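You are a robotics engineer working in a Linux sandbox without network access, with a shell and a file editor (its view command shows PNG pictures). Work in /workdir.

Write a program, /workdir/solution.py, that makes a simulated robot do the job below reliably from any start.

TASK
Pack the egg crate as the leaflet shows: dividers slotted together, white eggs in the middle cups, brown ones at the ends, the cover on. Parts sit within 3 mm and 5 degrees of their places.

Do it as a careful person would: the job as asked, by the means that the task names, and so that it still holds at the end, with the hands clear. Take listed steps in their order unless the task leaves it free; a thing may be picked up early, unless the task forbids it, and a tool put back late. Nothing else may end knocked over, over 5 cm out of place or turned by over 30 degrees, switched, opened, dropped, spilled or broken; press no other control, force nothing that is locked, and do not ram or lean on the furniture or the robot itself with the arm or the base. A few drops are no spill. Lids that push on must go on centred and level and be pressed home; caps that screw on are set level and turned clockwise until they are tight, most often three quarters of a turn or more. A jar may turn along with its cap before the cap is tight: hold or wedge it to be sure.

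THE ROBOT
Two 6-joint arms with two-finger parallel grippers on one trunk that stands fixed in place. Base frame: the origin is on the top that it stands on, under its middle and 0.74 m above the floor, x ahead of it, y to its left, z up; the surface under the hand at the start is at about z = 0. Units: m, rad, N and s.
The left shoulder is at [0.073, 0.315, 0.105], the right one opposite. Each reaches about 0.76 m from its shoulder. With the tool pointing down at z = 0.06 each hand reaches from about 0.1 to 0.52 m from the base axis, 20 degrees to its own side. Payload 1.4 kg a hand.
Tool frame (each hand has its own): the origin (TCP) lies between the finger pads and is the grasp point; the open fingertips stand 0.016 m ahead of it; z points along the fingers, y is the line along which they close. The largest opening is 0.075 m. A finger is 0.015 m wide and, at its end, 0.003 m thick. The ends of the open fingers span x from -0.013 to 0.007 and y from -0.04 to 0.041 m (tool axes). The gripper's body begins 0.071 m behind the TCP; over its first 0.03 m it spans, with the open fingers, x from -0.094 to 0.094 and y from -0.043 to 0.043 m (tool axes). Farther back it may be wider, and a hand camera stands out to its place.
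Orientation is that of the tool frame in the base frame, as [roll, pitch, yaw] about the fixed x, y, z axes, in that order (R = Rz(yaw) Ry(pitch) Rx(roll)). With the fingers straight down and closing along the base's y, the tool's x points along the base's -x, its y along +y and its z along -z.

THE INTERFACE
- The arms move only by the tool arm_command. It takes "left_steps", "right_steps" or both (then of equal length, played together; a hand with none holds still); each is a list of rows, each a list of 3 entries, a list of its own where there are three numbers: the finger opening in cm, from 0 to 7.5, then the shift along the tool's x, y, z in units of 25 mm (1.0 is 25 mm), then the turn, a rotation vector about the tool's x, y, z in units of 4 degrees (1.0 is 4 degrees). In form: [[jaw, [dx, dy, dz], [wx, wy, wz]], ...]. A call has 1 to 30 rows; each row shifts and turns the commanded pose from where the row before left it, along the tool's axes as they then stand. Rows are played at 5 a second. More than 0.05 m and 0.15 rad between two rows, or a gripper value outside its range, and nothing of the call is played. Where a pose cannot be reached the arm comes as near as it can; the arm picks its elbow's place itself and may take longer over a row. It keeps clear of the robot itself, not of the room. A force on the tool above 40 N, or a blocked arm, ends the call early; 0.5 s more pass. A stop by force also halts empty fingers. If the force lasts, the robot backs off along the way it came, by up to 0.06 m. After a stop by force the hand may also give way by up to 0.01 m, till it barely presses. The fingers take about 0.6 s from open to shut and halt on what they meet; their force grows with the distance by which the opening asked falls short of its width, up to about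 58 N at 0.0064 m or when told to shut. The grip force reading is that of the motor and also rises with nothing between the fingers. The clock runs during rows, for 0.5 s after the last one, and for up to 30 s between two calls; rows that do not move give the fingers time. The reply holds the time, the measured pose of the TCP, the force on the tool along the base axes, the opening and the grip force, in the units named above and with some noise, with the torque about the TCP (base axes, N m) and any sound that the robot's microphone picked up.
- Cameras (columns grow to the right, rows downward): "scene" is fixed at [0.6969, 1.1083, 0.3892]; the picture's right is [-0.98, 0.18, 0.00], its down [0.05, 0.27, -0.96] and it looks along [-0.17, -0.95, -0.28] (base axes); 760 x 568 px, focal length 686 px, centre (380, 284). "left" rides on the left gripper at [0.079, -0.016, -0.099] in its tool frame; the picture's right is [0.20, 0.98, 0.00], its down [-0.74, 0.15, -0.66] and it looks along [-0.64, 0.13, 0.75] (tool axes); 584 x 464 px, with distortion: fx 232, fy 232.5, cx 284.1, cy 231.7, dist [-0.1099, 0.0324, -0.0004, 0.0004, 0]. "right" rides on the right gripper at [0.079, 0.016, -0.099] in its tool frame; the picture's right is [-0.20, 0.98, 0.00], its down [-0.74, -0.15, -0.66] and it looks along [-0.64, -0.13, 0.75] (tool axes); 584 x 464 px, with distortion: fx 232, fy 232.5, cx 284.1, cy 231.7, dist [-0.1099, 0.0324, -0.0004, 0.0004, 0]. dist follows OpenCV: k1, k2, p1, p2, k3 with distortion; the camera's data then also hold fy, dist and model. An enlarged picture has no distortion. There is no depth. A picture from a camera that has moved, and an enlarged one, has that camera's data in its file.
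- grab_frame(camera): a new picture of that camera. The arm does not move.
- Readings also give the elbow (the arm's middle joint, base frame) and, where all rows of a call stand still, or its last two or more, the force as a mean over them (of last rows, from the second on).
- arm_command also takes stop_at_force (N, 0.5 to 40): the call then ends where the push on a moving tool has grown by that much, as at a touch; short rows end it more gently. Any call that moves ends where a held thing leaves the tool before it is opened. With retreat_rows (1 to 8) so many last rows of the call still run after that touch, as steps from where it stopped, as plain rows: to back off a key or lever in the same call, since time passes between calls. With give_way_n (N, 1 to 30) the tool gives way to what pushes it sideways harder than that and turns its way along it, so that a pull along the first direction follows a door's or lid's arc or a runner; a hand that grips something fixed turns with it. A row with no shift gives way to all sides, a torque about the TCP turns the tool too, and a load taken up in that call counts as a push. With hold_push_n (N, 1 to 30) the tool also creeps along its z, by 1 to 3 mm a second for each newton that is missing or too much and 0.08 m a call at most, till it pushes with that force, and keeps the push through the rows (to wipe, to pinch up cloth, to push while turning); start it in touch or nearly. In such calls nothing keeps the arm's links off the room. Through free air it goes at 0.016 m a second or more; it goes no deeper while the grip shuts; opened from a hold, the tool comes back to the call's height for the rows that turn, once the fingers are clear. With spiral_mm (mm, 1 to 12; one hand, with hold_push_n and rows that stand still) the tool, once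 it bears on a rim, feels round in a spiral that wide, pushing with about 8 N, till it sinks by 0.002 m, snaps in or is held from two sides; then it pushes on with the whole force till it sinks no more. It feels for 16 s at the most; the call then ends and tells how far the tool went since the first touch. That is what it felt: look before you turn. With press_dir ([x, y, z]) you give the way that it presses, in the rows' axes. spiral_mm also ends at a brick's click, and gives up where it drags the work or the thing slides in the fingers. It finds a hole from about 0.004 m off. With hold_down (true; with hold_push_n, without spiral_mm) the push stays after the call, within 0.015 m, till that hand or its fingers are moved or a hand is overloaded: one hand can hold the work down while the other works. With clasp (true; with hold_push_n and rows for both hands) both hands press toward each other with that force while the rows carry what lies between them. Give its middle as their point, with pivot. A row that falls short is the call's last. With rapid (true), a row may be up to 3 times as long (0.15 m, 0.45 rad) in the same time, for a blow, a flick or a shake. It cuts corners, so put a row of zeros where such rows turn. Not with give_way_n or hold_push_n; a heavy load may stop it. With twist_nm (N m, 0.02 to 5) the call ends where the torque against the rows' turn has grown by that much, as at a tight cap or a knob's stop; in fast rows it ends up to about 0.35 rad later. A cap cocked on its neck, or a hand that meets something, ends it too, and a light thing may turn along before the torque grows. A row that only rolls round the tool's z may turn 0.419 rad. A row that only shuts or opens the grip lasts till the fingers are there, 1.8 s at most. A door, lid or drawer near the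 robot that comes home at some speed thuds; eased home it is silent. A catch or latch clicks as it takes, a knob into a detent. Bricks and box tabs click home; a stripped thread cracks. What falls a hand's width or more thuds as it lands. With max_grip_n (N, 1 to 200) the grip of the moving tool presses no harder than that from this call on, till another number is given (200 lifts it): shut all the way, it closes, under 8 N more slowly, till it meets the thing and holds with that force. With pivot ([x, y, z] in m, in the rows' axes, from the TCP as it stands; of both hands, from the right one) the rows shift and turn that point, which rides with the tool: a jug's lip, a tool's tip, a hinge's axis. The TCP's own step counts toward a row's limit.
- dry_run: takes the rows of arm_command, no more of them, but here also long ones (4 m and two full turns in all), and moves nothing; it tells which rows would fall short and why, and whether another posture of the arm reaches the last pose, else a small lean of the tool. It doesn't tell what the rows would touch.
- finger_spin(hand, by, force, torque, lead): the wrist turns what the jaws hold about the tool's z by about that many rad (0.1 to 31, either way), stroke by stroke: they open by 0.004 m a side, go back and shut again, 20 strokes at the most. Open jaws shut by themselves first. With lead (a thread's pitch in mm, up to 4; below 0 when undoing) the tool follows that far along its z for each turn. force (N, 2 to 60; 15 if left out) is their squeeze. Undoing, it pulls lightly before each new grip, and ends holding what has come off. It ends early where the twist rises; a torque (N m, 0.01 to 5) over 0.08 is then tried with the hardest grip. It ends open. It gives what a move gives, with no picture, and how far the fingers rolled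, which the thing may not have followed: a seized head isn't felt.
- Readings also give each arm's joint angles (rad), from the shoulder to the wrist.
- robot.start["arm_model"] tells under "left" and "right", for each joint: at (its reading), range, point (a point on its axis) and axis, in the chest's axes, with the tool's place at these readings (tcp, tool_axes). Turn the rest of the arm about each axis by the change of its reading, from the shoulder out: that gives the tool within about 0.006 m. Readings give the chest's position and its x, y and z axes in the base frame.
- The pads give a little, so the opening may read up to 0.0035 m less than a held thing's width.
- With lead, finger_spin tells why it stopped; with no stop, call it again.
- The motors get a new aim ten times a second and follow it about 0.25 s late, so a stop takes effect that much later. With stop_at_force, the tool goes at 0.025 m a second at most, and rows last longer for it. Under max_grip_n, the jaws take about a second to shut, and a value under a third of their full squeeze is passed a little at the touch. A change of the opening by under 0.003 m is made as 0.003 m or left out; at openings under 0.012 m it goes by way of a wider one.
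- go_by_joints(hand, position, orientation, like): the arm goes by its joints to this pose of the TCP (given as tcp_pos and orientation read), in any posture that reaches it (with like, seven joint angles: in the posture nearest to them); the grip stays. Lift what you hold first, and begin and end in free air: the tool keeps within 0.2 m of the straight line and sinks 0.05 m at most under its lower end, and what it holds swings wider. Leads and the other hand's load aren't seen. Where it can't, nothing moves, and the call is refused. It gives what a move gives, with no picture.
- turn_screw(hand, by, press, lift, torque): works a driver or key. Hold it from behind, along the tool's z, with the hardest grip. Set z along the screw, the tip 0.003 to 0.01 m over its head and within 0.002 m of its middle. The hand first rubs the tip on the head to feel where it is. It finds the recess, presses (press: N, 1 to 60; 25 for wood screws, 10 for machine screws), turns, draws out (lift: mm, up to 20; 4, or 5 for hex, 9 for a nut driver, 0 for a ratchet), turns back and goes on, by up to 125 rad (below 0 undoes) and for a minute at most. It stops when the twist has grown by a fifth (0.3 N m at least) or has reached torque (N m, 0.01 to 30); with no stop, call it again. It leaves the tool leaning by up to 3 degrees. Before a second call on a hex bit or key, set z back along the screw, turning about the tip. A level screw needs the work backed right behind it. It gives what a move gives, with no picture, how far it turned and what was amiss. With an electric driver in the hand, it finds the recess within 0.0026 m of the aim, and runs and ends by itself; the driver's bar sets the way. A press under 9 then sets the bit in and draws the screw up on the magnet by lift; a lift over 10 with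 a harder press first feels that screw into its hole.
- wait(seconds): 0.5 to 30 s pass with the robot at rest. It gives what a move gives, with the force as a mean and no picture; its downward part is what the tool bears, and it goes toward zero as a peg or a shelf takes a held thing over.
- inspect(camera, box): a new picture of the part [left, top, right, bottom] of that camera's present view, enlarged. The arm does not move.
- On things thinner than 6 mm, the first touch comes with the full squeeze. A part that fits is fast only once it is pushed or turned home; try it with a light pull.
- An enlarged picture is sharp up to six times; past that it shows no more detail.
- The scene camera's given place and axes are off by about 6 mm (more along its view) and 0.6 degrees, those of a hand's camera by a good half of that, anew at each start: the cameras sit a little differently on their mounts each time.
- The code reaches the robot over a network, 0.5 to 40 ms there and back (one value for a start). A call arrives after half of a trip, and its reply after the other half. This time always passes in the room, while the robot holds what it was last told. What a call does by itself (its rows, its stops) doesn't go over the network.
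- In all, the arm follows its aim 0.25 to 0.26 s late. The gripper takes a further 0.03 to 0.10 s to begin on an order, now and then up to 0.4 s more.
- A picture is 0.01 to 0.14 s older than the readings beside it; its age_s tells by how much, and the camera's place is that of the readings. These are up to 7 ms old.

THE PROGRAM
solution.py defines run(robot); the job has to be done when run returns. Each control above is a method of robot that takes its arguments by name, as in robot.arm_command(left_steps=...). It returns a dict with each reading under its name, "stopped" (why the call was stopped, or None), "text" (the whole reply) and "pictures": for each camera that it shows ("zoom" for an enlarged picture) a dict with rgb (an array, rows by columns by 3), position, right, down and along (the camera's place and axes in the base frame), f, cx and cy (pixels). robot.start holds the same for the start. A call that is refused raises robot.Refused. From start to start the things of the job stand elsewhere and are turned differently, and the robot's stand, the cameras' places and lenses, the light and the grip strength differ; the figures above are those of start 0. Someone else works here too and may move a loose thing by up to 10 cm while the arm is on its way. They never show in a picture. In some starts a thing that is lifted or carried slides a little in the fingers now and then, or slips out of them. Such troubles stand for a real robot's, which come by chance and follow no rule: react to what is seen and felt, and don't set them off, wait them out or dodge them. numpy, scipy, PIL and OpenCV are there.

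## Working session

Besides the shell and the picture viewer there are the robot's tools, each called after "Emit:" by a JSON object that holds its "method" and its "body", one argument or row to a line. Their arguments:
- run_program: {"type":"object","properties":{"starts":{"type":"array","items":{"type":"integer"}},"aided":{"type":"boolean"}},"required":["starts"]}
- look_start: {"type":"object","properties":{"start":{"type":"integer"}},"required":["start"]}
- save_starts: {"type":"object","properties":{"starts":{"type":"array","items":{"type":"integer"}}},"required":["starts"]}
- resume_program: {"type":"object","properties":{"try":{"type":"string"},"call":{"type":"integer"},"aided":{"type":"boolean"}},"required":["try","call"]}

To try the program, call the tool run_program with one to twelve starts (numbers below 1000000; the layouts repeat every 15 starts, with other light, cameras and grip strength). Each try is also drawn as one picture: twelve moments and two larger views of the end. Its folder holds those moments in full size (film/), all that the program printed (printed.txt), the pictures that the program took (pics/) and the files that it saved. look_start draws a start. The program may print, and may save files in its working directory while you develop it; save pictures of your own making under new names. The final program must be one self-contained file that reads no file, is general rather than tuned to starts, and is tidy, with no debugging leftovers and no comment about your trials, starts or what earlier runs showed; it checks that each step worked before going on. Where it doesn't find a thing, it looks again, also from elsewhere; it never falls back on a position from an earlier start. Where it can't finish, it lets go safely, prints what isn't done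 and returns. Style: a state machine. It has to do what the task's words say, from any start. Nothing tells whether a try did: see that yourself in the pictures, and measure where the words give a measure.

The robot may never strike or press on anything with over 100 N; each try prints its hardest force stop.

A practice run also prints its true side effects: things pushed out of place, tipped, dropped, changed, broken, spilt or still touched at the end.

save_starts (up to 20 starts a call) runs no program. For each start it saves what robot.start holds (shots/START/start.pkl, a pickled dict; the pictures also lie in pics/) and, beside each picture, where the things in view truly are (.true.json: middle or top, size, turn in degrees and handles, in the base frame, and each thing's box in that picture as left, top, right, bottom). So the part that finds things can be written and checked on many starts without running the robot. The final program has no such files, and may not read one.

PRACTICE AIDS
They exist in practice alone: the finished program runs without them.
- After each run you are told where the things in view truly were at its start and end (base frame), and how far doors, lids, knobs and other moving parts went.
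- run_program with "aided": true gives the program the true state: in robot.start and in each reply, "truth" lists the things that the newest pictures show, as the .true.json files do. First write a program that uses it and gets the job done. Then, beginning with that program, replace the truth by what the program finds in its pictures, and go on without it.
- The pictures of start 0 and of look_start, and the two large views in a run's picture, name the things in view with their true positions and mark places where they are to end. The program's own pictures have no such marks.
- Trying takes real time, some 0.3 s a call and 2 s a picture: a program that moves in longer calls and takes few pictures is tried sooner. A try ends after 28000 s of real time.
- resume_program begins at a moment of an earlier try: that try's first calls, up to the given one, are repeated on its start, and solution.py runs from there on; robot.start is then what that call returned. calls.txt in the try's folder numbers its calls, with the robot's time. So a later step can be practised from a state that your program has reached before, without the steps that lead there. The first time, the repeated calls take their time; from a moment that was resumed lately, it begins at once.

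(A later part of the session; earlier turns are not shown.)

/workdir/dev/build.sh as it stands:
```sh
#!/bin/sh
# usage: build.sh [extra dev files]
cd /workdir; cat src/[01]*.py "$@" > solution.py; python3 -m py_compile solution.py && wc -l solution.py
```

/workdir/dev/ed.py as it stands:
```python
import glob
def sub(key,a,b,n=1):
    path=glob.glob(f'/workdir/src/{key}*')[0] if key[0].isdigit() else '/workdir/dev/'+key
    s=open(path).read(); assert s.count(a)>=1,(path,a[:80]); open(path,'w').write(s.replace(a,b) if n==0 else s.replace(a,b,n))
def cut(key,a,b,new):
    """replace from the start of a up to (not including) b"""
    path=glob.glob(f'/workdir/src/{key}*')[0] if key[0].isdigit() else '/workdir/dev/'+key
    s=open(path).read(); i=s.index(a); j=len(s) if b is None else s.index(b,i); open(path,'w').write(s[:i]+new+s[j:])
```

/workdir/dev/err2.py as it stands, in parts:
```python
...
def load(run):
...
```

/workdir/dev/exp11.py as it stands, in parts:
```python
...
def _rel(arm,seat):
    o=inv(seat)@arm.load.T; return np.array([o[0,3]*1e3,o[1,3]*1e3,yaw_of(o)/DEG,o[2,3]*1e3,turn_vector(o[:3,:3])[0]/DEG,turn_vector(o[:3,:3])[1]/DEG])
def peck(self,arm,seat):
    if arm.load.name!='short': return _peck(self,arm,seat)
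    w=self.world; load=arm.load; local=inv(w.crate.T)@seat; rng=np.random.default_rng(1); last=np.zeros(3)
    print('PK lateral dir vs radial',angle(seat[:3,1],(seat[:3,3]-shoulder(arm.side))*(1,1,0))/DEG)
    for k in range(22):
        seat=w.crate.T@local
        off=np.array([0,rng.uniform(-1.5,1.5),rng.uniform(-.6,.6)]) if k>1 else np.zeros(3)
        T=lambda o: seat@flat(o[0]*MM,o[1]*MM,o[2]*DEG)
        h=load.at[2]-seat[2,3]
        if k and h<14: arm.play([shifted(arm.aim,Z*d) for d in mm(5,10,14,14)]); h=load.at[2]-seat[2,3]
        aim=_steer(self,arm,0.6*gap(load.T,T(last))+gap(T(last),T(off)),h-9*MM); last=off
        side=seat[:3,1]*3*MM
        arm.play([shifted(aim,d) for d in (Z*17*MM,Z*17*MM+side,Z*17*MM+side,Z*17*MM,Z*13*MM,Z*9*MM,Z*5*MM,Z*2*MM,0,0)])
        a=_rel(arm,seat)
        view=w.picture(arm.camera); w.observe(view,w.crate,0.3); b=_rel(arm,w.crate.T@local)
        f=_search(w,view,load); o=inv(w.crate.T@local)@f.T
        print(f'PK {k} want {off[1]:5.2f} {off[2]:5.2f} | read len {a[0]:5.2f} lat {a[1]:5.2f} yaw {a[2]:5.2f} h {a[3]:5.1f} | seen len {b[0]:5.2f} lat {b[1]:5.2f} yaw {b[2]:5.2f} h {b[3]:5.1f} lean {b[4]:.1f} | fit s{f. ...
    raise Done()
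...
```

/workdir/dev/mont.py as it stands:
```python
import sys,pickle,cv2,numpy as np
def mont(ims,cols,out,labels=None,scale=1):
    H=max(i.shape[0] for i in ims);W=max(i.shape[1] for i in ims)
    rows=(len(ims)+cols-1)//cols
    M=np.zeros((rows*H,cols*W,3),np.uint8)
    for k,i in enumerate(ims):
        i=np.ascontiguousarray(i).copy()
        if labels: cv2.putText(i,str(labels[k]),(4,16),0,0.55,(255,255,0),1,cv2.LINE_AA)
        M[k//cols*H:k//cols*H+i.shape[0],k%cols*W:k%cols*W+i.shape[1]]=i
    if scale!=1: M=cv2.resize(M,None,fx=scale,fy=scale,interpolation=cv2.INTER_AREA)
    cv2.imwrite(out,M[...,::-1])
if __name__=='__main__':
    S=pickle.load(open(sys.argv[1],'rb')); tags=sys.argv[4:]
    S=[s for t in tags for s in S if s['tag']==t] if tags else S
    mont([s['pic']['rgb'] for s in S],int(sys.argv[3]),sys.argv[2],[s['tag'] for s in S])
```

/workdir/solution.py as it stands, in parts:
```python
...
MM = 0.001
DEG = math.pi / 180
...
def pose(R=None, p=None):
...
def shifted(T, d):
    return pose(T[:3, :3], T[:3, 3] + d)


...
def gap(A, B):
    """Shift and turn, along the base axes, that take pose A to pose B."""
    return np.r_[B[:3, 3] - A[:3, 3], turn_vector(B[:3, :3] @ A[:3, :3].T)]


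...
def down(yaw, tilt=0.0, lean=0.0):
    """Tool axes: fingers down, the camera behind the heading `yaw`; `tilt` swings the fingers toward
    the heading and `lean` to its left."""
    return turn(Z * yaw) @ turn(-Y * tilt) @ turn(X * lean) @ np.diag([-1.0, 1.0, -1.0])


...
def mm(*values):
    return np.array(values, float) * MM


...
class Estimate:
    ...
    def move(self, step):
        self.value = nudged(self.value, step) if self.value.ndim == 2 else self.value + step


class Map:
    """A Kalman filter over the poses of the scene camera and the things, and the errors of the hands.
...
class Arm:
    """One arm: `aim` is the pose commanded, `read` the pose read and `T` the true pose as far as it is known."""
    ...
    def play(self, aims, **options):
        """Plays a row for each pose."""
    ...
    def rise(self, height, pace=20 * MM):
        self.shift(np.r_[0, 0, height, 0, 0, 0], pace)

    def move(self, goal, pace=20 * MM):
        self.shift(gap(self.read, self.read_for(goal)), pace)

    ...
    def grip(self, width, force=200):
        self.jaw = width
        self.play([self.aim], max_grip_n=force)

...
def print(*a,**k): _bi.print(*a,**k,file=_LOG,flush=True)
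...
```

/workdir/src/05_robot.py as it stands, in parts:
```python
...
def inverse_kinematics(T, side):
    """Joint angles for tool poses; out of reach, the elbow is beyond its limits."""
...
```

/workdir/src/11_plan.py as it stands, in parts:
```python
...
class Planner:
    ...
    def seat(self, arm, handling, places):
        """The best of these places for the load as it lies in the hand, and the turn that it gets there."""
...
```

```bash
cd /workdir; sed -i 's/aim=_steer(self,arm,/aim=self.steer(arm,/' dev/exp11.py; dev/build.sh dev/hooks.py dev/exp11.py; sed 's/^ *//' runs/027_start9/log.txt | cut -c1-110 | awk '{k=$1" "$2" "$3} !/^(refined|count_eggs)/' | head -120
```

```text
2338 solution.py
find v1 scene leaflet at [ 516.12 -100.04   -7.93] s0.96 n209
confirm v2 scene leaflet at [ 511.33 -100.39   -6.6 ] s0.86 n188
find v1 scene cover at [240.24 157.39  62.41] s0.16 n90
find v1 scene cover at [334.67 169.73  35.78] s0.29 n88
find v1 scene cover at [532.09 199.09 -23.37] s0.28 n93
find v1 scene cover at [752.69 206.42  -0.48] s0.80 n196
confirm v3 scene cover at [766.4  205.03  -3.74] s0.43 n99
find v1 scene crate at [767.62 475.34 -50.32] s0.29 n256
find v1 scene crate at [358.97 180.92  18.51] s0.51 n410
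find v1 scene crate at [165.14 -79.46   0.67] s0.19 n127
find v1 scene crate at [749.73 491.15 -30.66] s0.32 n229
confirm v4 scene crate at [404.06 196.87   5.53] s0.34 n217
find v1 scene G:board at [688.04 431.16 -18.38] s0.26 n124
find v1 scene G:board at [542.91 424.92   4.44] s0.24 n73
find v1 scene G:board at [747.56 500.31 -42.71] s0.18 n72
find v1 scene G:board at [727.99 319.2  -91.35] s0.30 n152
find v1 scene G:rack at [562.45 386.89  -1.83] s0.77 n613
find v1 scene G:rack at [575.94 388.75  -7.07] s0.53 n559
find v1 scene G:rack at [820.66 482.97 -79.61] s0.39 n258
find v1 scene G:rack at [677.41 447.81 -39.81] s0.32 n234
confirm v5 scene G:rack at [563.64 388.54  -2.01] s0.80 n596
confirm v5 scene G:rack at [571.87 391.6   -4.2 ] s0.47 n353
see v6 left left: s0.57 n77 (-0.6 -2.4 -1.7 | 0.08 0.14 -0.03)
see v6 left rack: s0.62 n111 (-24.9 32.5 -27.9 | 2.30 4.09 1.71)
see v6 left rack wide: s0.64 n115 (-29.0 30.6 -24.9 | 2.16 4.79 2.41)
see v6 left leaflet: s0.87 n136 (17.6 0.9 -10.9 | 1.06 -0.10 1.46)
find v6 left cover at [741.34 183.93  -2.97] s0.69 n312
find v6 left cover at [801.59 165.64 -27.13] s0.24 n121
find v6 left cover at [728.57 157.66   3.34] s0.34 n211
find v6 left cover at [738.31 186.49  -1.45] s0.66 n267
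confirm v7 left cover at [737.33 181.67  -1.95] s0.61 n312
find v6 left crate at [438.94 176.25   1.7 ] s0.77 n599
find v6 left crate at [398.39 187.12   0.81] s0.46 n355
find v6 left crate at [425.35 177.65   8.44] s0.33 n252
find v6 left crate at [445.84 160.61 -15.76] s0.17 n144
confirm v8 left crate at [437.79 176.54   2.31] s0.86 n653
find v6 left G:board at [188.33 -28.36   1.47] s0.50 n162
find v6 left G:board at [214.44 -50.42 -53.67] s0.14 n48
find v6 left G:board at [236.29 -14.42   9.11] s0.27 n123
find v6 left G:board at [258.   -64.89 -19.24] s0.12 n54
confirm v9 left G:board at [187.33 -28.41   2.13] s0.43 n139
see v10 left left: s0.81 n97 (0.2 -0.5 -0.7 | 0.31 0.03 0.14)
see v10 left rack: s0.00 n0 (0.1 0.5 0.1 | 0.06 -0.01 -0.03)
see v10 left crate: s0.76 n509 (7.2 5.8 1.4 | 0.49 -0.69 0.07)
see v10 left cover: s0.66 n154 (-0.8 1.3 0.7 | 0.07 0.00 0.15)
see v10 left leaflet: s0.88 n153 (2.1 -2.4 -2.1 | 0.28 -0.16 -0.54)
find v10 left G:board at [193.73 -30.56   2.27] s0.58 n381
find v10 left G:board at [ 225.97 -130.92  -54.36] s0.24 n158
find v10 left G:board at [ 194.27 -100.41   -7.22] s0.36 n236
find v10 left G:board at [193.73 -30.55   2.35] s0.59 n382
confirm v11 left G:board at [193.74 -31.44   0.37] s0.47 n306
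see v12 left board: s0.52 n151 (-0.0 0.3 0.0 | 0.27 0.17 0.08)
see v13 right right: s0.89 n118 (-3.2 -2.7 1.4 | -0.48 -0.05 -0.03)
see v13 right rack: s0.66 n96 (-3.4 12.4 2.0 | 0.03 0.07 -0.33)
see v13 right board: s0.77 n200 (-6.5 -1.2 1.0 | -0.21 0.15 -0.65)
see v13 right crate: s0.71 n609 (-0.0 1.6 -0.5 | -0.73 -0.33 0.03)
see v13 right cover: s0.89 n117 (-0.1 -0.7 -2.7 | 0.25 0.39 -0.59)
see v13 right leaflet: s1.00 n109 (-3.3 1.9 0.0 | -0.00 0.23 -0.70)
see v14 right board: s0.78 n226 (-0.7 -1.4 1.5 | -0.36 -0.06 -0.15)
see v15 left left: s0.91 n123 (0.2 0.2 -0.5 | -0.14 0.04 -0.17)
see v15 left rack: s0.60 n96 (2.4 -3.5 2.0 | -0.61 -0.23 -0.32)
see v15 left rack wide: s0.62 n95 (3.1 -3.2 1.6 | -0.02 -0.51 0.31)
see v15 left board: s0.00 n0 (0.1 0.0 -0.1 | 0.02 0.00 0.00)
see v15 left crate: s0.87 n281 (2.8 0.1 0.8 | -0.23 -0.10 0.54)
see v15 left cover: s0.78 n224 (0.0 0.9 1.1 | -0.04 -0.10 -0.03)
see v15 left leaflet: s0.00 n0 (0.2 -0.4 -0.2 | 0.00 -0.04 0.01)
see v16 right right: s0.91 n124 (0.2 -0.0 -0.5 | -0.09 0.45 -0.07)
see v16 right rack: s0.59 n41 (5.0 -4.6 -8.6 | -0.41 0.74 -0.63)
see v16 right rack wide: s0.64 n45 (4.9 -5.0 -9.0 | -1.16 0.66 -0.65)
see v16 right board: s0.74 n76 (-0.6 -3.3 0.8 | -0.28 -0.64 0.01)
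see v16 right crate: s0.80 n415 (1.1 2.5 -1.8 | 0.17 -0.27 -0.14)
see v16 right cover: s0.74 n359 (-0.1 -0.3 1.2 | -0.75 -0.45 -0.81)
see v16 right leaflet: s0.97 n166 (-1.2 -0.1 -1.8 | 0.33 0.49 -0.16)
see v17 right right: s0.93 n103 (-0.1 0.0 -0.1 | -0.11 -0.15 -0.13)
see v17 right rack: s0.72 n100 (-0.0 2.6 5.0 | 0.58 0.09 0.73)
see v17 right board: s0.76 n192 (-2.5 -1.9 1.8 | -0.43 -0.12 -0.11)
see v17 right crate: s0.63 n356 (0.6 0.6 -1.4 | -0.11 -0.26 -0.04)
see v17 right crate wide: s0.62 n348 (-0.8 -0.9 -0.4 | -0.26 -0.40 -0.30)
see v17 right cover: s0.00 n0 (0.1 -0.5 -0.1 | 0.01 0.01 -0.01)
see v17 right leaflet: s0.00 n0 (0.1 -0.3 -0.2 | 0.02 0.00 -0.01)
see v18 right board: s0.73 n206 (-1.3 -1.1 1.4 | -0.35 -0.37 -0.14)
see v19 right right: s0.99 n135 (-0.0 0.0 -0.1 | 0.13 0.15 -0.04)
see v19 right rack: s0.00 n0 (0.1 0.1 0.1 | 0.01 0.00 -0.01)
see v19 right board: s0.00 n0 (0.1 0.1 0.0 | 0.01 -0.01 -0.01)
see v19 right crate: s0.00 n0 (0.1 0.1 0.0 | 0.01 0.00 -0.01)
see v19 right cover: s0.00 n0 (0.1 0.1 0.0 | 0.01 0.00 -0.00)
see v19 right leaflet: s0.00 n0 (0.1 0.1 0.0 | 0.02 0.00 -0.01)
see v20 left left: s0.69 n93 (-0.0 0.3 -0.6 | -0.32 0.04 -0.10)
see v20 left rack: s0.00 n0 (0.1 0.4 -0.1 | 0.05 -0.01 -0.01)
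see v20 left board: s0.00 n0 (0.1 0.1 -0.1 | 0.02 -0.01 0.00)
see v20 left crate: s0.00 n0 (0.1 0.1 -0.1 | 0.02 -0.01 0.00)
see v20 left cover: s0.00 n0 (0.1 0.2 -0.1 | 0.02 -0.00 0.01)
see v20 left leaflet: s0.00 n0 (0.1 0.1 -0.2 | 0.02 -0.01 0.00)
see v21 left left: s0.96 n95 (-0.1 -0.1 -0.4 | 0.24 -0.12 -0.09)
see v21 left rack: s0.00 n0 (0.1 0.1 0.0 | 0.02 -0.00 -0.00)
see v21 left board: s0.72 n174 (3.7 -1.7 1.9 | -0.34 -0.66 0.13)
see v21 left crate: s0.00 n0 (-0.0 0.1 -0.1 | -0.00 0.01 0.00)
see v21 left cover: s0.00 n0 (0.0 0.0 -0.1 | 0.01 0.01 0.00)
see v21 left leaflet: s1.00 n39 (1.2 -0.0 -3.8 | 0.14 0.38 0.10)
see v22 left board: s0.53 n149 (-0.2 -0.0 -0.7 | -0.15 0.23 -0.22)
see v23 left left: s0.98 n132 (0.3 0.1 -0.1 | -0.08 0.11 0.06)
see v23 left rack: s0.66 n123 (0.0 -3.2 -0.6 | -0.49 0.34 -0.72)
see v23 left board: s0.00 n0 (0.1 0.0 -0.1 | 0.01 -0.00 0.00)
see v23 left crate: s0.93 n195 (1.9 0.8 -0.4 | -0.08 -0.12 0.21)
see v23 left cover: s0.82 n489 (0.3 1.3 0.5 | 0.37 0.12 0.76)
see v23 left leaflet: s0.77 n84 (-3.1 -0.7 0.1 | 0.24 0.02 -0.28)
see v23 left leaflet wide: s0.89 n97 (2.5 -5.6 -2.3 | 0.13 -0.10 0.95)
see v24 left left: s0.99 n133 (-0.1 0.1 -0.0 | 0.13 0.14 0.07)
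see v24 left rack: s0.68 n17 (2.2 0.7 1.3 | 0.70 0.08 -0.97)
see v24 left board: s0.85 n23 (2.0 1.3 -1.4 | 0.06 -0.16 -0.01)
see v24 left crate: s0.90 n439 (-0.5 0.6 -0.6 | -0.01 0.13 -0.05)
see v24 left cover: s0.70 n346 (0.1 -0.9 0.2 | 0.10 -0.03 -0.20)
see v24 left leaflet: s0.86 n195 (1.5 -1.0 -1.7 | 0.17 -0.01 0.00)
see v25 right right: s0.89 n89 (0.0 0.3 -0.3 | -0.21 0.05 -0.15)
see v25 right rack: s0.71 n119 (1.5 3.9 -1.0 | 0.20 0.44 0.84)
see v25 right board: s0.76 n108 (-0.9 1.9 0.7 | -0.08 0.15 -0.25)
see v25 right crate: s0.75 n657 (1.0 0.3 -1.1 | -0.20 -0.43 -0.07)
see v25 right cover: s0.52 n333 (-1.1 -1.1 1.9 | -0.18 -0.17 -0.06)
see v25 right cover wide: s0.54 n356 (-2.5 1.0 2.6 | -0.49 -0.31 -1.79)
see v25 right leaflet: s0.99 n146 (0.5 0.5 -0.4 | -0.07 -0.05 0.15)
```

Emit:
{"method": "run_program", "body": {
  "starts": [6,3],
  "aided": true
}}

```text
start 6: the program ran to its end; ended at 194 s after 134 calls; force stops 0; side effects: ec short1 is still touched; picture: runs/028_start6/film.png
truly, at the start (base frame, m): egg crate middle [0.451, 0.149, 0.014], turned 54.0 degrees; long divider middle [0.583, 0.435, 0.019], turned -135.0 degrees; short divider middle [0.52, 0.499, 0.019], turned -135.0 degrees; short divider middle [0.552, 0.467, 0.019], turned -135.0 degrees; brown hen egg middle [0.211, 0.015, 0.038], turned -135.0 degrees; white hen egg middle [0.267, 0.07, 0.038], turned -135.0 degrees; brown hen egg middle [0.156, -0.04, 0.038], turned -135.0 degrees; brown hen egg middle [0.264, 0.327, 0.028], turned 132.0 degrees; white hen egg middle [0.101, 0.015, 0.038], turned -135.0 degrees; brown hen egg middle [0.156, 0.07, 0.038], turned -135.0 degrees; crate cover middle [0.735, 0.329, 0.047], turned -61.0 degrees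; leaflet middle [0.507, -0.114, 0.133], turned -133.0 degrees
truly, at the end (base frame, m): egg crate middle [0.451, 0.149, 0.014], turned 54.0 degrees; long divider middle [0.451, 0.148, 0.024], turned -126.0 degrees; short divider middle [0.52, 0.499, 0.019], turned -135.0 degrees; short divider middle [0.434, 0.125, 0.041], turned 143.0 degrees; brown hen egg middle [0.211, 0.015, 0.038], turned -135.0 degrees; white hen egg middle [0.267, 0.07, 0.038], turned -135.0 degrees; brown hen egg middle [0.156, -0.04, 0.038], turned -135.0 degrees; brown hen egg middle [0.264, 0.327, 0.028], turned 132.0 degrees; white hen egg middle [0.101, 0.015, 0.038], turned -135.0 degrees; brown hen egg middle [0.156, 0.07, 0.038], turned -135.0 degrees; crate cover middle [0.735, 0.329, 0.047], turned -61.0 degrees; leaflet middle [0.507, -0.114, 0.133], turned -133.0 degrees

start 3: the program ran to its end; ended at 235 s after 156 calls; force stops 0; side effects: ec short1 is still touched; picture: runs/028_start3/film.png
truly, at the start (base frame, m): egg crate middle [0.463, 0.164, 0.014], turned 70.0 degrees; long divider middle [0.583, 0.435, 0.019], turned -135.0 degrees; short divider middle [0.52, 0.499, 0.019], turned -135.0 degrees; short divider middle [0.552, 0.467, 0.019], turned -135.0 degrees; brown hen egg middle [0.211, 0.015, 0.038], turned -135.0 degrees; white hen egg middle [0.267, 0.07, 0.038], turned -135.0 degrees; brown hen egg middle [0.03, -0.159, 0.021], turned -45.0 degrees; brown hen egg middle [0.211, 0.125, 0.038], turned -135.0 degrees; white hen egg middle [0.101, 0.015, 0.038], turned -135.0 degrees; brown hen egg middle [0.156, 0.07, 0.038], turned -135.0 degrees; crate cover middle [0.803, 0.331, 0.047], turned 13.0 degrees;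 leaflet middle [0.544, -0.077, 0.133], turned -135.0 degrees
truly, at the end (base frame, m): egg crate middle [0.462, 0.164, 0.014], turned 70.0 degrees; long divider middle [0.462, 0.164, 0.024], turned -110.0 degrees; short divider middle [0.52, 0.499, 0.019], turned -135.0 degrees; short divider middle [0.452, 0.137, 0.041], turned 160.0 degrees; brown hen egg middle [0.211, 0.015, 0.038], turned -135.0 degrees; white hen egg middle [0.267, 0.07, 0.038], turned -135.0 degrees; brown hen egg middle [0.03, -0.159, 0.021], turned -45.0 degrees; brown hen egg middle [0.211, 0.125, 0.038], turned -135.0 degrees; white hen egg middle [0.101, 0.015, 0.038], turned -135.0 degrees; brown hen egg middle [0.156, 0.07, 0.038], turned -135.0 degrees; crate cover middle [0.803, 0.331, 0.047], turned 13.0 degrees; leaflet middle [0.544, -0.077, 0.133], turned -135.0 degrees
```

```bash
cd /workdir; for d in runs/028_*; do echo $d; grep -E "^PK|Setback|JUMP|HELD" $d/log.txt | cut -c4-175; done
```

```text
runs/028_start3
back: the long one doesn't go in.
lateral dir vs radial 87.81054111576282
0 want  0.00  0.00 | read len -0.51 lat  2.16 yaw -0.40 h  15.9 | seen len -0.17 lat  3.44 yaw -0.51 h  16.2 lean 0.2 | fit s0.57 -0.12  3.58 -0.57  16.5 lean 0.6 v28
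1 want  0.00  0.00 | read len -0.65 lat  1.92 yaw -0.13 h  16.3 | seen len -0.14 lat  2.76 yaw -0.14 h  16.3 lean 0.3 | fit s0.58 -0.22  2.88 -0.20  16.6 lean 0.6 v29
2 want  0.04  0.54 | read len -1.56 lat  1.07 yaw  0.49 h  16.5 | seen len -1.31 lat  1.09 yaw  0.51 h  16.6 lean -0.1 | fit s0.55 -0.96  0.97  0.61  16.8 lean -0.1 v30
3 want -1.07  0.54 | read len -0.86 lat  0.28 yaw  0.45 h  16.5 | seen len -0.52 lat  0.43 yaw  0.47 h  16.6 lean -0.1 | fit s0.59  0.08  0.38  0.69  16.9 lean -0.0 v31
4 want -0.56 -0.09 | read len -1.40 lat -0.52 yaw -0.04 h  16.8 | seen len -1.28 lat -0.84 yaw  0.04 h  16.8 lean -0.3 | fit s0.55 -1.13 -0.74  0.03  17.0 lean -0.1 v32
5 want  0.98 -0.11 | read len -1.39 lat  0.07 yaw  0.03 h  12.4 | seen len -1.11 lat -0.57 yaw  0.18 h  12.2 lean -0.0 | fit s0.75  0.44 -0.55  0.45  12.5 lean 0.2 v33
6 want  0.15 -0.57 | read len -0.96 lat  0.25 yaw -0.42 h  12.7 | seen len -0.77 lat -0.01 yaw -0.35 h  12.7 lean -0.1 | fit s0.74  1.05 -0.03 -0.02  13.0 lean -0.1 v34
7 want  0.76  0.05 | read len -1.16 lat  1.03 yaw  0.03 h  16.2 | seen len -0.89 lat  0.89 yaw  0.12 h  16.4 lean 0.1 | fit s0.65 -0.37  0.92  0.32  16.7 lean 0.3 v35
8 want -0.51  0.35 | read len -1.78 lat  0.58 yaw  0.04 h  16.3 | seen len -1.52 lat  0.95 yaw  0.07 h  16.5 lean 0.1 | fit s0.55 -0.71  0.95  0.34  16.8 lean 0.4 v36
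9 want -0.59 -0.06 | read len -1.79 lat  0.03 yaw  0.11 h  16.4 | seen len -1.47 lat  0.67 yaw  0.09 h  16.5 lean 0.1 | fit s0.51 -0.40  0.68  0.47  16.9 lean 0.4 v37
10 want -1.10 -0.12 | read len -3.83 lat  0.04 yaw -0.12 h  15.3 | seen len -3.68 lat  0.34 yaw -0.11 h  15.3 lean 0.0 | fit s0.55 -3.69  0.20 -0.03  15.4 lean -0.0 v38
11 want -0.89 -0.29 | read len -1.25 lat -0.35 yaw -0.11 h  12.8 | seen len -1.00 lat -0.27 yaw -0.12 h  12.9 lean 0.0 | fit s0.64 -0.86 -0.49  0.05  13.1 lean -0.2 v39
12 want  0.75 -0.26 | read len -1.14 lat -0.21 yaw -0.15 h  12.3 | seen len -0.89 lat -0.40 yaw -0.07 h  12.4 lean 0.1 | fit s0.55 -0.84 -0.60  0.09  12.7 lean -0.0 v40
13 want -0.04  0.58 | read len -1.20 lat -0.19 yaw  0.33 h  13.0 | seen len -1.02 lat -0.10 yaw  0.41 h  13.0 lean 0.1 | fit s0.48 -1.04 -0.26  0.48  13.2 lean 0.0 v41
14 want  1.38  0.27 | read len -1.50 lat  1.16 yaw  0.20 h  16.1 | seen len -1.25 lat  1.36 yaw  0.35 h  16.4 lean 0.1 | fit s0.69 -0.71  1.36  0.50  16.7 lean 0.3 v42
15 want  0.12 -0.27 | read len -1.82 lat  0.17 yaw -0.08 h  16.4 | seen len -1.41 lat  0.66 yaw -0.12 h  16.6 lean -0.0 | fit s0.54 -1.37  0.49 -0.03  16.7 lean -0.1 v43
16 want -1.02  0.56 | read len -1.79 lat  0.00 yaw  0.43 h  16.4 | seen len -1.45 lat  0.29 yaw  0.43 h  16.4 lean 0.1 | fit s0.66 -0.54  0.48  0.67  16.8 lean 0.6 v44
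17 want  0.05 -0.46 | read len -0.59 lat -0.10 yaw -0.47 h  16.0 | seen len -0.36 lat -0.50 yaw -0.42 h  16.2 lean -0.2 | fit s0.55 -0.30 -0.46 -0.34  16.5 lean 0.1 v45
18 want  0.37  0.33 | read len -1.20 lat  0.11 yaw  0.57 h  12.6 | seen len -1.11 lat -0.17 yaw  0.55 h  12.5 lean -0.1 | fit s0.54 -1.15 -0.35  0.57  12.5 lean -0.3 v46
19 want  0.34  0.50 | read len -0.80 lat  0.16 yaw  0.62 h  16.1 | seen len -0.55 lat  0.15 yaw  0.69 h  16.1 lean -0.0 | fit s0.60 -0.04  0.14  0.84  16.3 lean 0.1 v47
20 want -1.38  0.03 | read len -0.86 lat -1.26 yaw  0.15 h  16.1 | seen len -0.59 lat -0.96 yaw  0.16 h  16.4 lean 0.2 | fit s0.58 -0.62 -0.94  0.15  16.5 lean 0.3 v48
21 want -0.12 -0.53 | read len -1.28 lat -0.78 yaw -0.25 h  16.9 | seen len -1.01 lat -0.82 yaw -0.15 h  16.9 lean 0.1 | fit s0.56 -0.92 -0.84 -0.05  17.3 lean 0.3 v49
runs/028_start6
lateral dir vs radial 100.3093527298096
0 want  0.00  0.00 | read len -1.00 lat  1.06 yaw -0.19 h  15.5 | seen len -0.96 lat  1.58 yaw -0.24 h  16.0 lean -0.0 | fit s0.42 -0.70  1.62 -0.27  16.2 lean 0.2 v24
1 want  0.00  0.00 | read len -0.95 lat  0.95 yaw -0.07 h  15.7 | seen len -1.03 lat  1.53 yaw -0.10 h  16.0 lean 0.0 | fit s0.49 -0.75  1.57 -0.13  16.1 lean 0.3 v25
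2 want  0.04  0.54 | read len -1.14 lat  0.70 yaw  0.50 h  15.8 | seen len -1.26 lat  1.20 yaw  0.43 h  16.0 lean -0.0 | fit s0.49 -0.89  1.24  0.40  16.2 lean 0.2 v26
3 want -1.07  0.54 | read len -1.01 lat -0.59 yaw  0.59 h  16.0 | seen len -1.05 lat -0.15 yaw  0.52 h  16.0 lean -0.0 | fit s0.47 -0.19 -0.06  0.66  16.4 lean 0.5 v27
4 want -0.56 -0.09 | read len -0.86 lat -0.80 yaw  0.08 h  12.1 | seen len -0.73 lat -0.82 yaw  0.11 h  12.1 lean -0.1 | fit s0.44 -0.56 -0.74  0.02  12.4 lean 0.3 v28
5 want  0.98 -0.11 | read len -1.16 lat  0.31 yaw -0.29 h  10.7 | seen len -1.08 lat -0.23 yaw -0.11 h  10.7 lean -0.2 | fit s0.55 -1.02 -0.32 -0.11  10.9 lean -0.1 v29
6 want  0.15 -0.57 | read len -1.26 lat -1.28 yaw -0.39 h  11.5 | seen len -1.37 lat -0.50 yaw -0.35 h  11.4 lean -0.3 | fit s0.48 -1.29 -0.56 -0.35  11.6 lean -0.1 v30
7 want  0.76  0.05 | read len -1.24 lat  0.61 yaw -0.11 h  15.9 | seen len -1.15 lat  0.85 yaw -0.14 h  16.1 lean -0.1 | fit s0.47 -0.70  0.95 -0.11  16.3 lean 0.3 v31
8 want -0.51  0.35 | read len -1.39 lat  0.50 yaw  0.41 h  15.9 | seen len -1.38 lat  0.85 yaw  0.42 h  16.0 lean -0.0 | fit s0.49 -1.15  0.87  0.38  16.1 lean 0.2 v32
9 want -0.59 -0.06 | read len -2.68 lat -0.32 yaw -0.02 h  14.6 | seen len -2.76 lat  0.10 yaw -0.06 h  14.5 lean -0.2 | fit s0.42 -2.64  0.05 -0.12  14.6 lean -0.2 v33
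10 want -1.10 -0.12 | read len -1.55 lat -1.46 yaw -0.05 h  16.2 | seen len -1.37 lat -1.21 yaw -0.07 h  16.3 lean -0.3 | fit s0.49 -1.33 -1.27 -0.08  16.5 lean -0.2 v34
11 want -0.89 -0.29 | read len -1.46 lat -1.08 yaw -0.08 h  16.1 | seen len -1.21 lat -0.96 yaw -0.10 h  16.4 lean -0.0 | fit s0.49 -0.97 -0.89 -0.09  16.6 lean 0.3 v35
12 want  0.75 -0.26 | read len  0.01 lat -0.08 yaw -0.30 h  11.4 | seen len  0.12 lat -0.18 yaw -0.24 h  11.4 lean 0.1 | fit s0.70  0.20 -0.24 -0.26  11.5 lean 0.2 v36
13 want -0.04  0.58 | read len -1.45 lat -0.04 yaw  0.58 h  15.6 | seen len -1.50 lat  0.50 yaw  0.54 h  16.0 lean -0.1 | fit s0.53 -1.33  0.53  0.47  16.1 lean 0.2 v37
14 want  1.38  0.27 | read len -0.57 lat  1.67 yaw  0.50 h  15.7 | seen len -0.42 lat  1.85 yaw  0.48 h  15.9 lean 0.0 | fit s0.49 -0.29  1.88  0.40  15.9 lean 0.2 v38
15 want  0.12 -0.27 | read len -2.19 lat  0.06 yaw -0.27 h  14.5 | seen len -2.16 lat  0.35 yaw -0.29 h  14.6 lean 0.0 | fit s0.42 -1.56  0.54 -0.22  14.9 lean 0.5 v39
16 want -1.02  0.56 | read len -1.37 lat -0.80 yaw  0.39 h  10.7 | seen len -1.23 lat -0.51 yaw  0.34 h  10.9 lean 0.0 | fit s0.63 -1.10 -0.48  0.17  10.8 lean 0.1 v40
17 want  0.05 -0.46 | read len -0.68 lat -0.26 yaw -0.31 h  10.4 | seen len -0.38 lat -0.43 yaw -0.26 h  10.9 lean -0.0 | fit s0.62 -0.18 -0.52 -0.16  11.1 lean 0.1 v41
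18 want  0.37  0.33 | read len -1.64 lat -0.31 yaw  0.20 h  11.6 | seen len -1.72 lat -0.26 yaw  0.27 h  11.7 lean -0.2 | fit s0.49 -1.53 -0.22  0.18  11.8 lean 0.1 v42
19 want  0.34  0.50 | read len -1.60 lat -0.19 yaw  0.43 h  16.1 | seen len -1.56 lat  0.22 yaw  0.41 h  16.4 lean -0.1 | fit s0.55 -0.86  0.33  0.41  16.5 lean 0.3 v43
20 want -1.38  0.03 | read len -1.13 lat -0.95 yaw  0.51 h  11.3 | seen len -0.98 lat -0.62 yaw  0.45 h  11.4 lean -0.1 | fit s0.61 -0.85 -0.58  0.30  11.4 lean 0.1 v44
21 want -0.12 -0.53 | read len -1.37 lat -1.19 yaw -0.61 h  15.9 | seen len -1.30 lat -1.30 yaw -0.55 h  16.3 lean -0.4 | fit s0.54 -1.17 -1.25 -0.62  16.3 lean -0.1 v45
```

```bash
cd /workdir; cat > dev/exp12.py <<'EOF'
def run(robot):
    np.set_printoptions(precision=1,suppress=True,linewidth=170)
    chart=Map(); arm=Arm(robot,chart,'left'); arm.grip(0)
    def show(tag): print(tag,'read',arm.read[:3,3]*1e3,'lag',gap(arm.read,arm.aim)*np.r_[[1e3]*3,[1/DEG]*3],arm.force)
    show('start'); arm.move(pose(down(0,10*DEG),mm(330,520,60))); show('over')
    for k in range(4):
        arm.play([shifted(arm.aim,Z*d) for d in mm(17,17,17,13,9,5,2,0,0)]); show('free peck')
    for k in range(8):
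        arm.rise(-8*MM,4*MM); show('down')
        if arm.read[2,3]-arm.aim[2,3]>9*MM: break
    for k in range(7):
        arm.play([shifted(arm.aim,Z*d) for d in mm(17,17,17,13,9,5,2,0,0)]); show('peck')
    arm.rise(30*MM); show('up'); arm.rise(-6*MM); show('down')
EOF
cat src/0[1-7]*.py dev/exp12.py > solution.py
```

```text
(no output)
```

Emit:
{"method": "run_program", "body": {
  "starts": [3],
  "aided": true
}}

```text
start 3: the program ran to its end; ended at 43 s after 22 calls; force stops 0; side effects: none; picture: runs/029_start3/film.png
truly, at the start (base frame, m): egg crate middle [0.463, 0.164, 0.014], turned 70.0 degrees; long divider middle [0.583, 0.435, 0.019], turned -135.0 degrees; short divider middle [0.52, 0.499, 0.019], turned -135.0 degrees; short divider middle [0.552, 0.467, 0.019], turned -135.0 degrees; brown hen egg middle [0.211, 0.015, 0.038], turned -135.0 degrees; white hen egg middle [0.267, 0.07, 0.038], turned -135.0 degrees; brown hen egg middle [0.03, -0.159, 0.021], turned -45.0 degrees; brown hen egg middle [0.211, 0.125, 0.038], turned -135.0 degrees; white hen egg middle [0.101, 0.015, 0.038], turned -135.0 degrees; brown hen egg middle [0.156, 0.07, 0.038], turned -135.0 degrees; crate cover middle [0.803, 0.331, 0.047], turned 13.0 degrees; leaflet middle [0.544, -0.077, 0.133], turned -135.0 degrees
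truly, at the end (base frame, m): egg crate middle [0.463, 0.164, 0.014], turned 70.0 degrees; long divider middle [0.583, 0.435, 0.019], turned -135.0 degrees; short divider middle [0.52, 0.499, 0.019], turned -135.0 degrees; short divider middle [0.552, 0.467, 0.019], turned -135.0 degrees; brown hen egg middle [0.211, 0.015, 0.038], turned -135.0 degrees; white hen egg middle [0.267, 0.07, 0.038], turned -135.0 degrees; brown hen egg middle [0.03, -0.159, 0.021], turned -45.0 degrees; brown hen egg middle [0.211, 0.125, 0.038], turned -135.0 degrees; white hen egg middle [0.101, 0.015, 0.038], turned -135.0 degrees; brown hen egg middle [0.156, 0.07, 0.038], turned -135.0 degrees; crate cover middle [0.803, 0.331, 0.047], turned 13.0 degrees; leaflet middle [0.544, -0.077, 0.133], turned -135.0 degrees
start read [185.6 531.7 121.5] lag [-0.3  0.1  0.   0.1  0.   0.2] [0.8 0.1 0.6]
over read [328.6 521.5  60.4] lag [ 2.8  0.6 -0.3  0.  -0.3 -0.2] [-1.   0.3  0.2]
free peck read [331.2 523.6  62.9] lag [ 0.2 -1.5 -2.8 -0.3  0.  -0.3] [-0.4  0.9  0.2]
free peck read [331.7 523.9  63.4] lag [-0.3 -1.8 -3.3 -0.3  0.1 -0.3] [0.  0.2 0.2]
free peck read [331.4 523.9  63.2] lag [ 0.  -1.8 -3.1 -0.2  0.  -0.2] [0.1 0.8 0.7]
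free peck read [331.2 524.   62.8] lag [ 0.2 -1.9 -2.7 -0.2  0.1 -0.2] [0.6 0.  0.7]
down read [331.6 524.4  55.3] lag [-0.2 -2.3 -3.2 -0.3  0.1 -0.2] [ 0.2 -0.7 -0.7]
down read [330.8 523.3  46.4] lag [ 0.6 -1.2 -2.3 -0.1 -0.1 -0.1] [0.4 1.  0.5]
down read [331.  523.8  37.8] lag [ 0.4 -1.7 -1.7 -0.1 -0.1 -0.1] [-0.6  0.3  0.1]
down read [331.5 524.   31.1] lag [-0.1 -1.9 -3.  -0.2  0.2 -0.1] [-0.5 -0.6  1. ]
down read [330.8 524.   22.3] lag [ 0.6 -1.9 -2.2 -0.1  0.  -0.1] [ 0.1 -0.4  0.3]
down read [331.3 524.1  16.7] lag [ 0.1 -2.  -4.6 -0.2  0.  -0.1] [0.  0.4 3.1]
down read [330.8 525.1  16.2] lag [  0.6  -3.  -12.1  -0.2   0.   -0.2] [0.2 0.6 9.6]
peck read [331.4 524.6  16.4] lag [  0.   -2.5 -12.3  -0.3   0.2  -0.1] [ 0.  -0.1  8. ]
peck read [332.  524.4  16.7] lag [ -0.6  -2.3 -12.6  -0.4   0.3  -0. ] [1.1 0.4 8.7]
peck read [331.9 524.9  16.3] lag [ -0.5  -2.8 -12.2  -0.3   0.2  -0.1] [-0.1  0.   8.1]
peck read [331.5 525.2  16.3] lag [ -0.1  -3.1 -12.2  -0.3   0.2  -0.1] [0.3 0.6 7.6]
peck read [331.4 524.9  16.3] lag [  0.   -2.8 -12.2  -0.2   0.2  -0. ] [-0.7  0.4  8.1]
peck read [331.2 525.6  16.4] lag [  0.2  -3.5 -12.3  -0.2   0.   -0.2] [-0.1 -0.1  9. ]
peck read [332.1 526.1  16.5] lag [ -0.7  -4.  -12.4  -0.5   0.4  -0.1] [ 0.1 -0.2  7.7]
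up read [330.3 524.4  31.9] lag [ 1.1 -2.3  2.2  0.1 -0.5 -0.1] [ 0.1 -0.5 -0.1]
down read [331.5 525.2  29.9] lag [-0.1 -3.1 -1.8 -0.2 -0.1 -0. ] [ 0.2 -0.1  0.7]
```

```bash
cd /workdir; cat runs/029_start3/printed.txt
```

```text
start read [185.6 531.7 121.5] lag [-0.3  0.1  0.   0.1  0.   0.2] [0.8 0.1 0.6]
over read [328.6 521.5  60.4] lag [ 2.8  0.6 -0.3  0.  -0.3 -0.2] [-1.   0.3  0.2]
free peck read [331.2 523.6  62.9] lag [ 0.2 -1.5 -2.8 -0.3  0.  -0.3] [-0.4  0.9  0.2]
free peck read [331.7 523.9  63.4] lag [-0.3 -1.8 -3.3 -0.3  0.1 -0.3] [0.  0.2 0.2]
free peck read [331.4 523.9  63.2] lag [ 0.  -1.8 -3.1 -0.2  0.  -0.2] [0.1 0.8 0.7]
free peck read [331.2 524.   62.8] lag [ 0.2 -1.9 -2.7 -0.2  0.1 -0.2] [0.6 0.  0.7]
down read [331.6 524.4  55.3] lag [-0.2 -2.3 -3.2 -0.3  0.1 -0.2] [ 0.2 -0.7 -0.7]
down read [330.8 523.3  46.4] lag [ 0.6 -1.2 -2.3 -0.1 -0.1 -0.1] [0.4 1.  0.5]
down read [331.  523.8  37.8] lag [ 0.4 -1.7 -1.7 -0.1 -0.1 -0.1] [-0.6  0.3  0.1]
down read [331.5 524.   31.1] lag [-0.1 -1.9 -3.  -0.2  0.2 -0.1] [-0.5 -0.6  1. ]
down read [330.8 524.   22.3] lag [ 0.6 -1.9 -2.2 -0.1  0.  -0.1] [ 0.1 -0.4  0.3]
down read [331.3 524.1  16.7] lag [ 0.1 -2.  -4.6 -0.2  0.  -0.1] [0.  0.4 3.1]
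down read [330.8 525.1  16.2] lag [  0.6  -3.  -12.1  -0.2   0.   -0.2] [0.2 0.6 9.6]
peck read [331.4 524.6  16.4] lag [  0.   -2.5 -12.3  -0.3   0.2  -0.1] [ 0.  -0.1  8. ]
peck read [332.  524.4  16.7] lag [ -0.6  -2.3 -12.6  -0.4   0.3  -0. ] [1.1 0.4 8.7]
peck read [331.9 524.9  16.3] lag [ -0.5  -2.8 -12.2  -0.3   0.2  -0.1] [-0.1  0.   8.1]
peck read [331.5 525.2  16.3] lag [ -0.1  -3.1 -12.2  -0.3   0.2  -0.1] [0.3 0.6 7.6]
peck read [331.4 524.9  16.3] lag [  0.   -2.8 -12.2  -0.2   0.2  -0. ] [-0.7  0.4  8.1]
peck read [331.2 525.6  16.4] lag [  0.2  -3.5 -12.3  -0.2   0.   -0.2] [-0.1 -0.1  9. ]
peck read [332.1 526.1  16.5] lag [ -0.7  -4.  -12.4  -0.5   0.4  -0.1] [ 0.1 -0.2  7.7]
up read [330.3 524.4  31.9] lag [ 1.1 -2.3  2.2  0.1 -0.5 -0.1] [ 0.1 -0.5 -0.1]
down read [331.5 525.2  29.9] lag [-0.1 -3.1 -1.8 -0.2 -0.1 -0. ] [ 0.2 -0.1  0.7]
```

```bash
cd /workdir; python3 - <<'EOF'
exec(open('/workdir/dev/ed.py').read())
sub('exp11.py','for k in range(22):','for k in range(9):')
sub('exp11.py',"        a=_rel(arm,seat)\n","        a=_rel(arm,seat); g=gap(arm.read,arm.aim); print('PK    lag',g[:3]@seat[:3,:3]*1e3,g[3:]@seat[:3,:3]/DEG,'aim',arm.aim[:3,3]@seat[:3,:3]*1e3,'read',arm.read[:3,3]@seat[:3,:3]*1e3,'seat',seat[:3,3]@seat[:3,:3]*1e3,'F',arm.force@seat[:3,:3])\n")
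EOF
dev/build.sh dev/hooks.py dev/exp11.py
```

```text
2338 solution.py
```

Emit:
{"method": "run_program", "body": {
  "starts": [6],
  "aided": true
}}

```text
start 6: the program ran to its end; ended at 129 s after 88 calls; force stops 0; side effects: ec short1 is still touched; picture: runs/030_start6/film.png
truly, at the start (base frame, m): egg crate middle [0.451, 0.149, 0.014], turned 54.0 degrees; long divider middle [0.583, 0.435, 0.019], turned -135.0 degrees; short divider middle [0.52, 0.499, 0.019], turned -135.0 degrees; short divider middle [0.552, 0.467, 0.019], turned -135.0 degrees; brown hen egg middle [0.211, 0.015, 0.038], turned -135.0 degrees; white hen egg middle [0.267, 0.07, 0.038], turned -135.0 degrees; brown hen egg middle [0.156, -0.04, 0.038], turned -135.0 degrees; brown hen egg middle [0.264, 0.327, 0.028], turned 132.0 degrees; white hen egg middle [0.101, 0.015, 0.038], turned -135.0 degrees; brown hen egg middle [0.156, 0.07, 0.038], turned -135.0 degrees; crate cover middle [0.735, 0.329, 0.047], turned -61.0 degrees; leaflet middle [0.507, -0.114, 0.133], turned -133.0 degrees
truly, at the end (base frame, m): egg crate middle [0.451, 0.149, 0.014], turned 54.0 degrees; long divider middle [0.451, 0.148, 0.024], turned -126.0 degrees; short divider middle [0.52, 0.499, 0.019], turned -135.0 degrees; short divider middle [0.434, 0.124, 0.035], turned 144.0 degrees; brown hen egg middle [0.211, 0.015, 0.038], turned -135.0 degrees; white hen egg middle [0.267, 0.07, 0.038], turned -135.0 degrees; brown hen egg middle [0.156, -0.04, 0.038], turned -135.0 degrees; brown hen egg middle [0.264, 0.327, 0.028], turned 132.0 degrees; white hen egg middle [0.101, 0.015, 0.038], turned -135.0 degrees; brown hen egg middle [0.156,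 0.07, 0.038], turned -135.0 degrees; crate cover middle [0.735, 0.329, 0.047], turned -61.0 degrees; leaflet middle [0.507, -0.114, 0.133], turned -133.0 degrees
```

```bash
cd /workdir; for d in runs/030_*; do echo $d; grep -E "^PK|Setback|JUMP|HELD" $d/log.txt | cut -c4-175; done; grep -n -B3 -A22 "== put" runs/027_start9/log.txt | cut -c1-120 | head -70
```

```text
runs/030_start6
lateral dir vs radial 100.25486355755979
   lag [ 0.04 -1.04 -7.82] [-0.18 -0.37 -0.01] aim [-262.73 -349.45   58.81] read [-262.77 -348.41   66.63] seat [-258.62 -346.83   11.13] F [-0.05  0.08  7.6 ]
0 want  0.00  0.00 | read len -0.09 lat  1.74 yaw  0.12 h  16.9 | seen len  0.11 lat  2.15 yaw  0.08 h  17.6 lean 0.1 | fit s0.47  0.27  2.23 -0.05  17.3 lean 0.1 v24
   lag [-0.09 -0.43 -8.7 ] [-0.25 -0.51 -0.13] aim [-263.3  -350.42   58.22] read [-263.21 -349.99   66.91] seat [-258.62 -346.85   11.11] F [-0.93 -0.08  4.4 ]
1 want  0.00  0.00 | read len -0.57 lat  0.50 yaw  0.09 h  17.7 | seen len -0.83 lat  1.40 yaw  0.04 h  17.7 lean 0.1 | fit s0.41 -0.61  1.48  0.01  17.6 lean 0.2 v25
   lag [ 1.47 -0.31 -7.59] [-0.3  -0.48 -0.12] aim [-263.12 -350.96   58.02] read [-264.59 -350.65   65.61] seat [-258.61 -346.84   11.11] F [-0.12 -0.34  3.9 ]
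2 want  0.04  0.54 | read len -2.18 lat  0.27 yaw  0.53 h  16.6 | seen len -2.02 lat  0.83 yaw  0.44 h  16.6 lean 0.0 | fit s0.47 -1.90  0.92  0.33  16.5 lean 0.1 v26
   lag [-0.03 -0.89 -3.57] [-0.36 -0.16 -0.  ] aim [-262.84 -352.43   58.13] read [-262.81 -351.55   61.71] seat [-258.63 -346.84   11.1 ] F [0.54 0.28 0.2 ]
3 want -1.07  0.54 | read len -0.15 lat -0.36 yaw  0.45 h  12.6 | seen len -0.15 lat -0.18 yaw  0.45 h  12.4 lean 0.1 | fit s0.47 -0.17 -0.17  0.28  12.1 lean -0.1 v27
   lag [ 1.18  0.41 -7.06] [-0.26 -0.35 -0.16] aim [-262.58 -352.36   58.35] read [-263.76 -352.77   65.41] seat [-258.61 -346.85   11.1 ] F [-0.31 -0.24  5.6 ]
4 want -0.56 -0.09 | read len -1.46 lat -1.21 yaw  0.03 h  16.0 | seen len -1.39 lat -0.77 yaw -0.04 h  16.6 lean -0.1 | fit s0.41 -1.19 -0.78 -0.15  16.5 lean 0.0 v28
   lag [ 0.47  0.4  -2.71] [-0.3  -0.34 -0.09] aim [-262.28 -350.73   58.3 ] read [-262.75 -351.13   61.01] seat [-258.62 -346.86   11.11] F [ 0.7 -0.6 -0.4]
5 want  0.98 -0.11 | read len -0.12 lat  0.48 yaw -0.14 h  11.7 | seen len -0.10 lat  0.41 yaw -0.05 h  11.9 lean -0.1 | fit s0.46 -0.05  0.33 -0.23  11.7 lean -0.1 v29
   lag [ 0.49  0.11 -3.22] [-0.13 -0.39 -0.22] aim [-262.7  -351.09   58.39] read [-263.19 -351.2    61.61] seat [-258.63 -346.85   11.11] F [0.48 0.36 1.5 ]
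6 want  0.15 -0.57 | read len -0.62 lat  0.01 yaw -0.43 h  12.2 | seen len -0.71 lat  0.06 yaw -0.41 h  12.1 lean -0.2 | fit s0.41 -0.67  0.03 -0.61  12.0 lean -0.2 v30
   lag [ 0.66 -0.35 -8.27] [-0.16 -0.14 -0.06] aim [-262.88 -350.07   58.44] read [-263.54 -349.72   66.71] seat [-258.62 -346.85   11.11] F [0.43 0.44 5.4 ]
7 want  0.76  0.05 | read len -0.79 lat  1.37 yaw -0.05 h  17.2 | seen len -0.92 lat  1.42 yaw -0.01 h  17.6 lean -0.2 | fit s0.42 -0.77  1.49 -0.07  17.5 lean -0.1 v31
   lag [ 0.58  0.17 -4.25] [-0.08  0.01 -0.21] aim [-262.69 -351.6    58.26] read [-263.27 -351.76   62.51] seat [-258.63 -346.84   11.11] F [ 0.62  0.34 -0.  ]
8 want -0.51  0.35 | read len -0.62 lat -0.60 yaw  0.43 h  13.3 | seen len -0.50 lat  0.03 yaw  0.37 h  13.1 lean -0.1 | fit s0.36 -0.57  0.05  0.23  12.9 lean -0.2 v32
```

```bash
cd /workdir; python3 - <<'EOF'
exec(open('/workdir/dev/lib.py').read())
O=pickle.load(open('runs/030_start6/obs.pkl','rb'))
for o in O[-12:]:
    print(o['n'],o['name'],inverse_kinematics(o['read'],1),inverse_kinematics(o['aim'],1),o['aim'][:3,3]*1e3, o['aim'][:3,2])
EOF
grep -E "PLAN" runs/030_start6/log.txt;  grep -n -E "Setback|^== " runs/027_start9/log.txt | tail -12
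```

```text
20 rack [ 0.317  0.861  0.681  1.052  0.136 -0.464] [ 0.319  0.862  0.686  1.048  0.135 -0.46 ] [540.933 462.241  40.621] [ 0.241  0.221 -0.945]
22 crate [-0.443  0.35   1.253  0.969 -0.048  0.161] [-0.444  0.347  1.253  0.964 -0.051  0.17 ] [421.267 127.122 104.426] [ 0.276 -0.188 -0.943]
23 crate [-0.45   0.35   1.343  0.864 -0.056  0.161] [-0.453  0.354  1.346  0.86  -0.053  0.156] [419.708 122.642  79.001] [ 0.277 -0.193 -0.941]
24 crate [-0.454  0.356  1.395  0.805 -0.055  0.153] [-0.454  0.371  1.406  0.788 -0.051  0.156] [419.685 122.76   58.275] [ 0.274 -0.191 -0.943]
25 crate [-0.451  0.358  1.392  0.804 -0.056  0.156] [-0.453  0.374  1.403  0.787 -0.05   0.159] [420.719 123.192  57.704] [ 0.275 -0.189 -0.943]
26 crate [-0.451  0.364  1.389  0.802 -0.053  0.149] [-0.452  0.373  1.406  0.785 -0.046  0.152] [420.893 123.731  57.507] [ 0.278 -0.186 -0.942]
27 crate [-0.447  0.366  1.401  0.794 -0.052  0.152] [-0.449  0.372  1.407  0.784 -0.045  0.154] [421.553 125.093  57.625] [ 0.279 -0.185 -0.942]
28 crate [-0.446  0.363  1.39   0.802 -0.054  0.162] [-0.449  0.37   1.41   0.782 -0.048  0.163] [421.298 125.187  57.841] [ 0.279 -0.187 -0.942]
29 crate [-0.45   0.363  1.408  0.786 -0.053  0.159] [-0.452  0.369  1.41   0.784 -0.048  0.161] [420.083 124.063  57.793] [ 0.277 -0.188 -0.942]
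30 crate [-0.45   0.362  1.408  0.784 -0.053  0.166] [-0.451  0.37   1.409  0.784 -0.051  0.17 ] [420.634 124.107  57.882] [ 0.276 -0.191 -0.942]
31 crate [-0.454  0.362  1.386  0.81  -0.05   0.155] [-0.454  0.371  1.408  0.785 -0.049  0.159] [420.165 123.18   57.929] [ 0.277 -0.189 -0.942]
32 crate [-0.45   0.367  1.397  0.797 -0.049  0.153] [-0.449  0.371  1.408  0.784 -0.049  0.156] [420.931 124.516  57.747] [ 0.278 -0.189 -0.942]
223:Setback: the long one doesn't go in.
```

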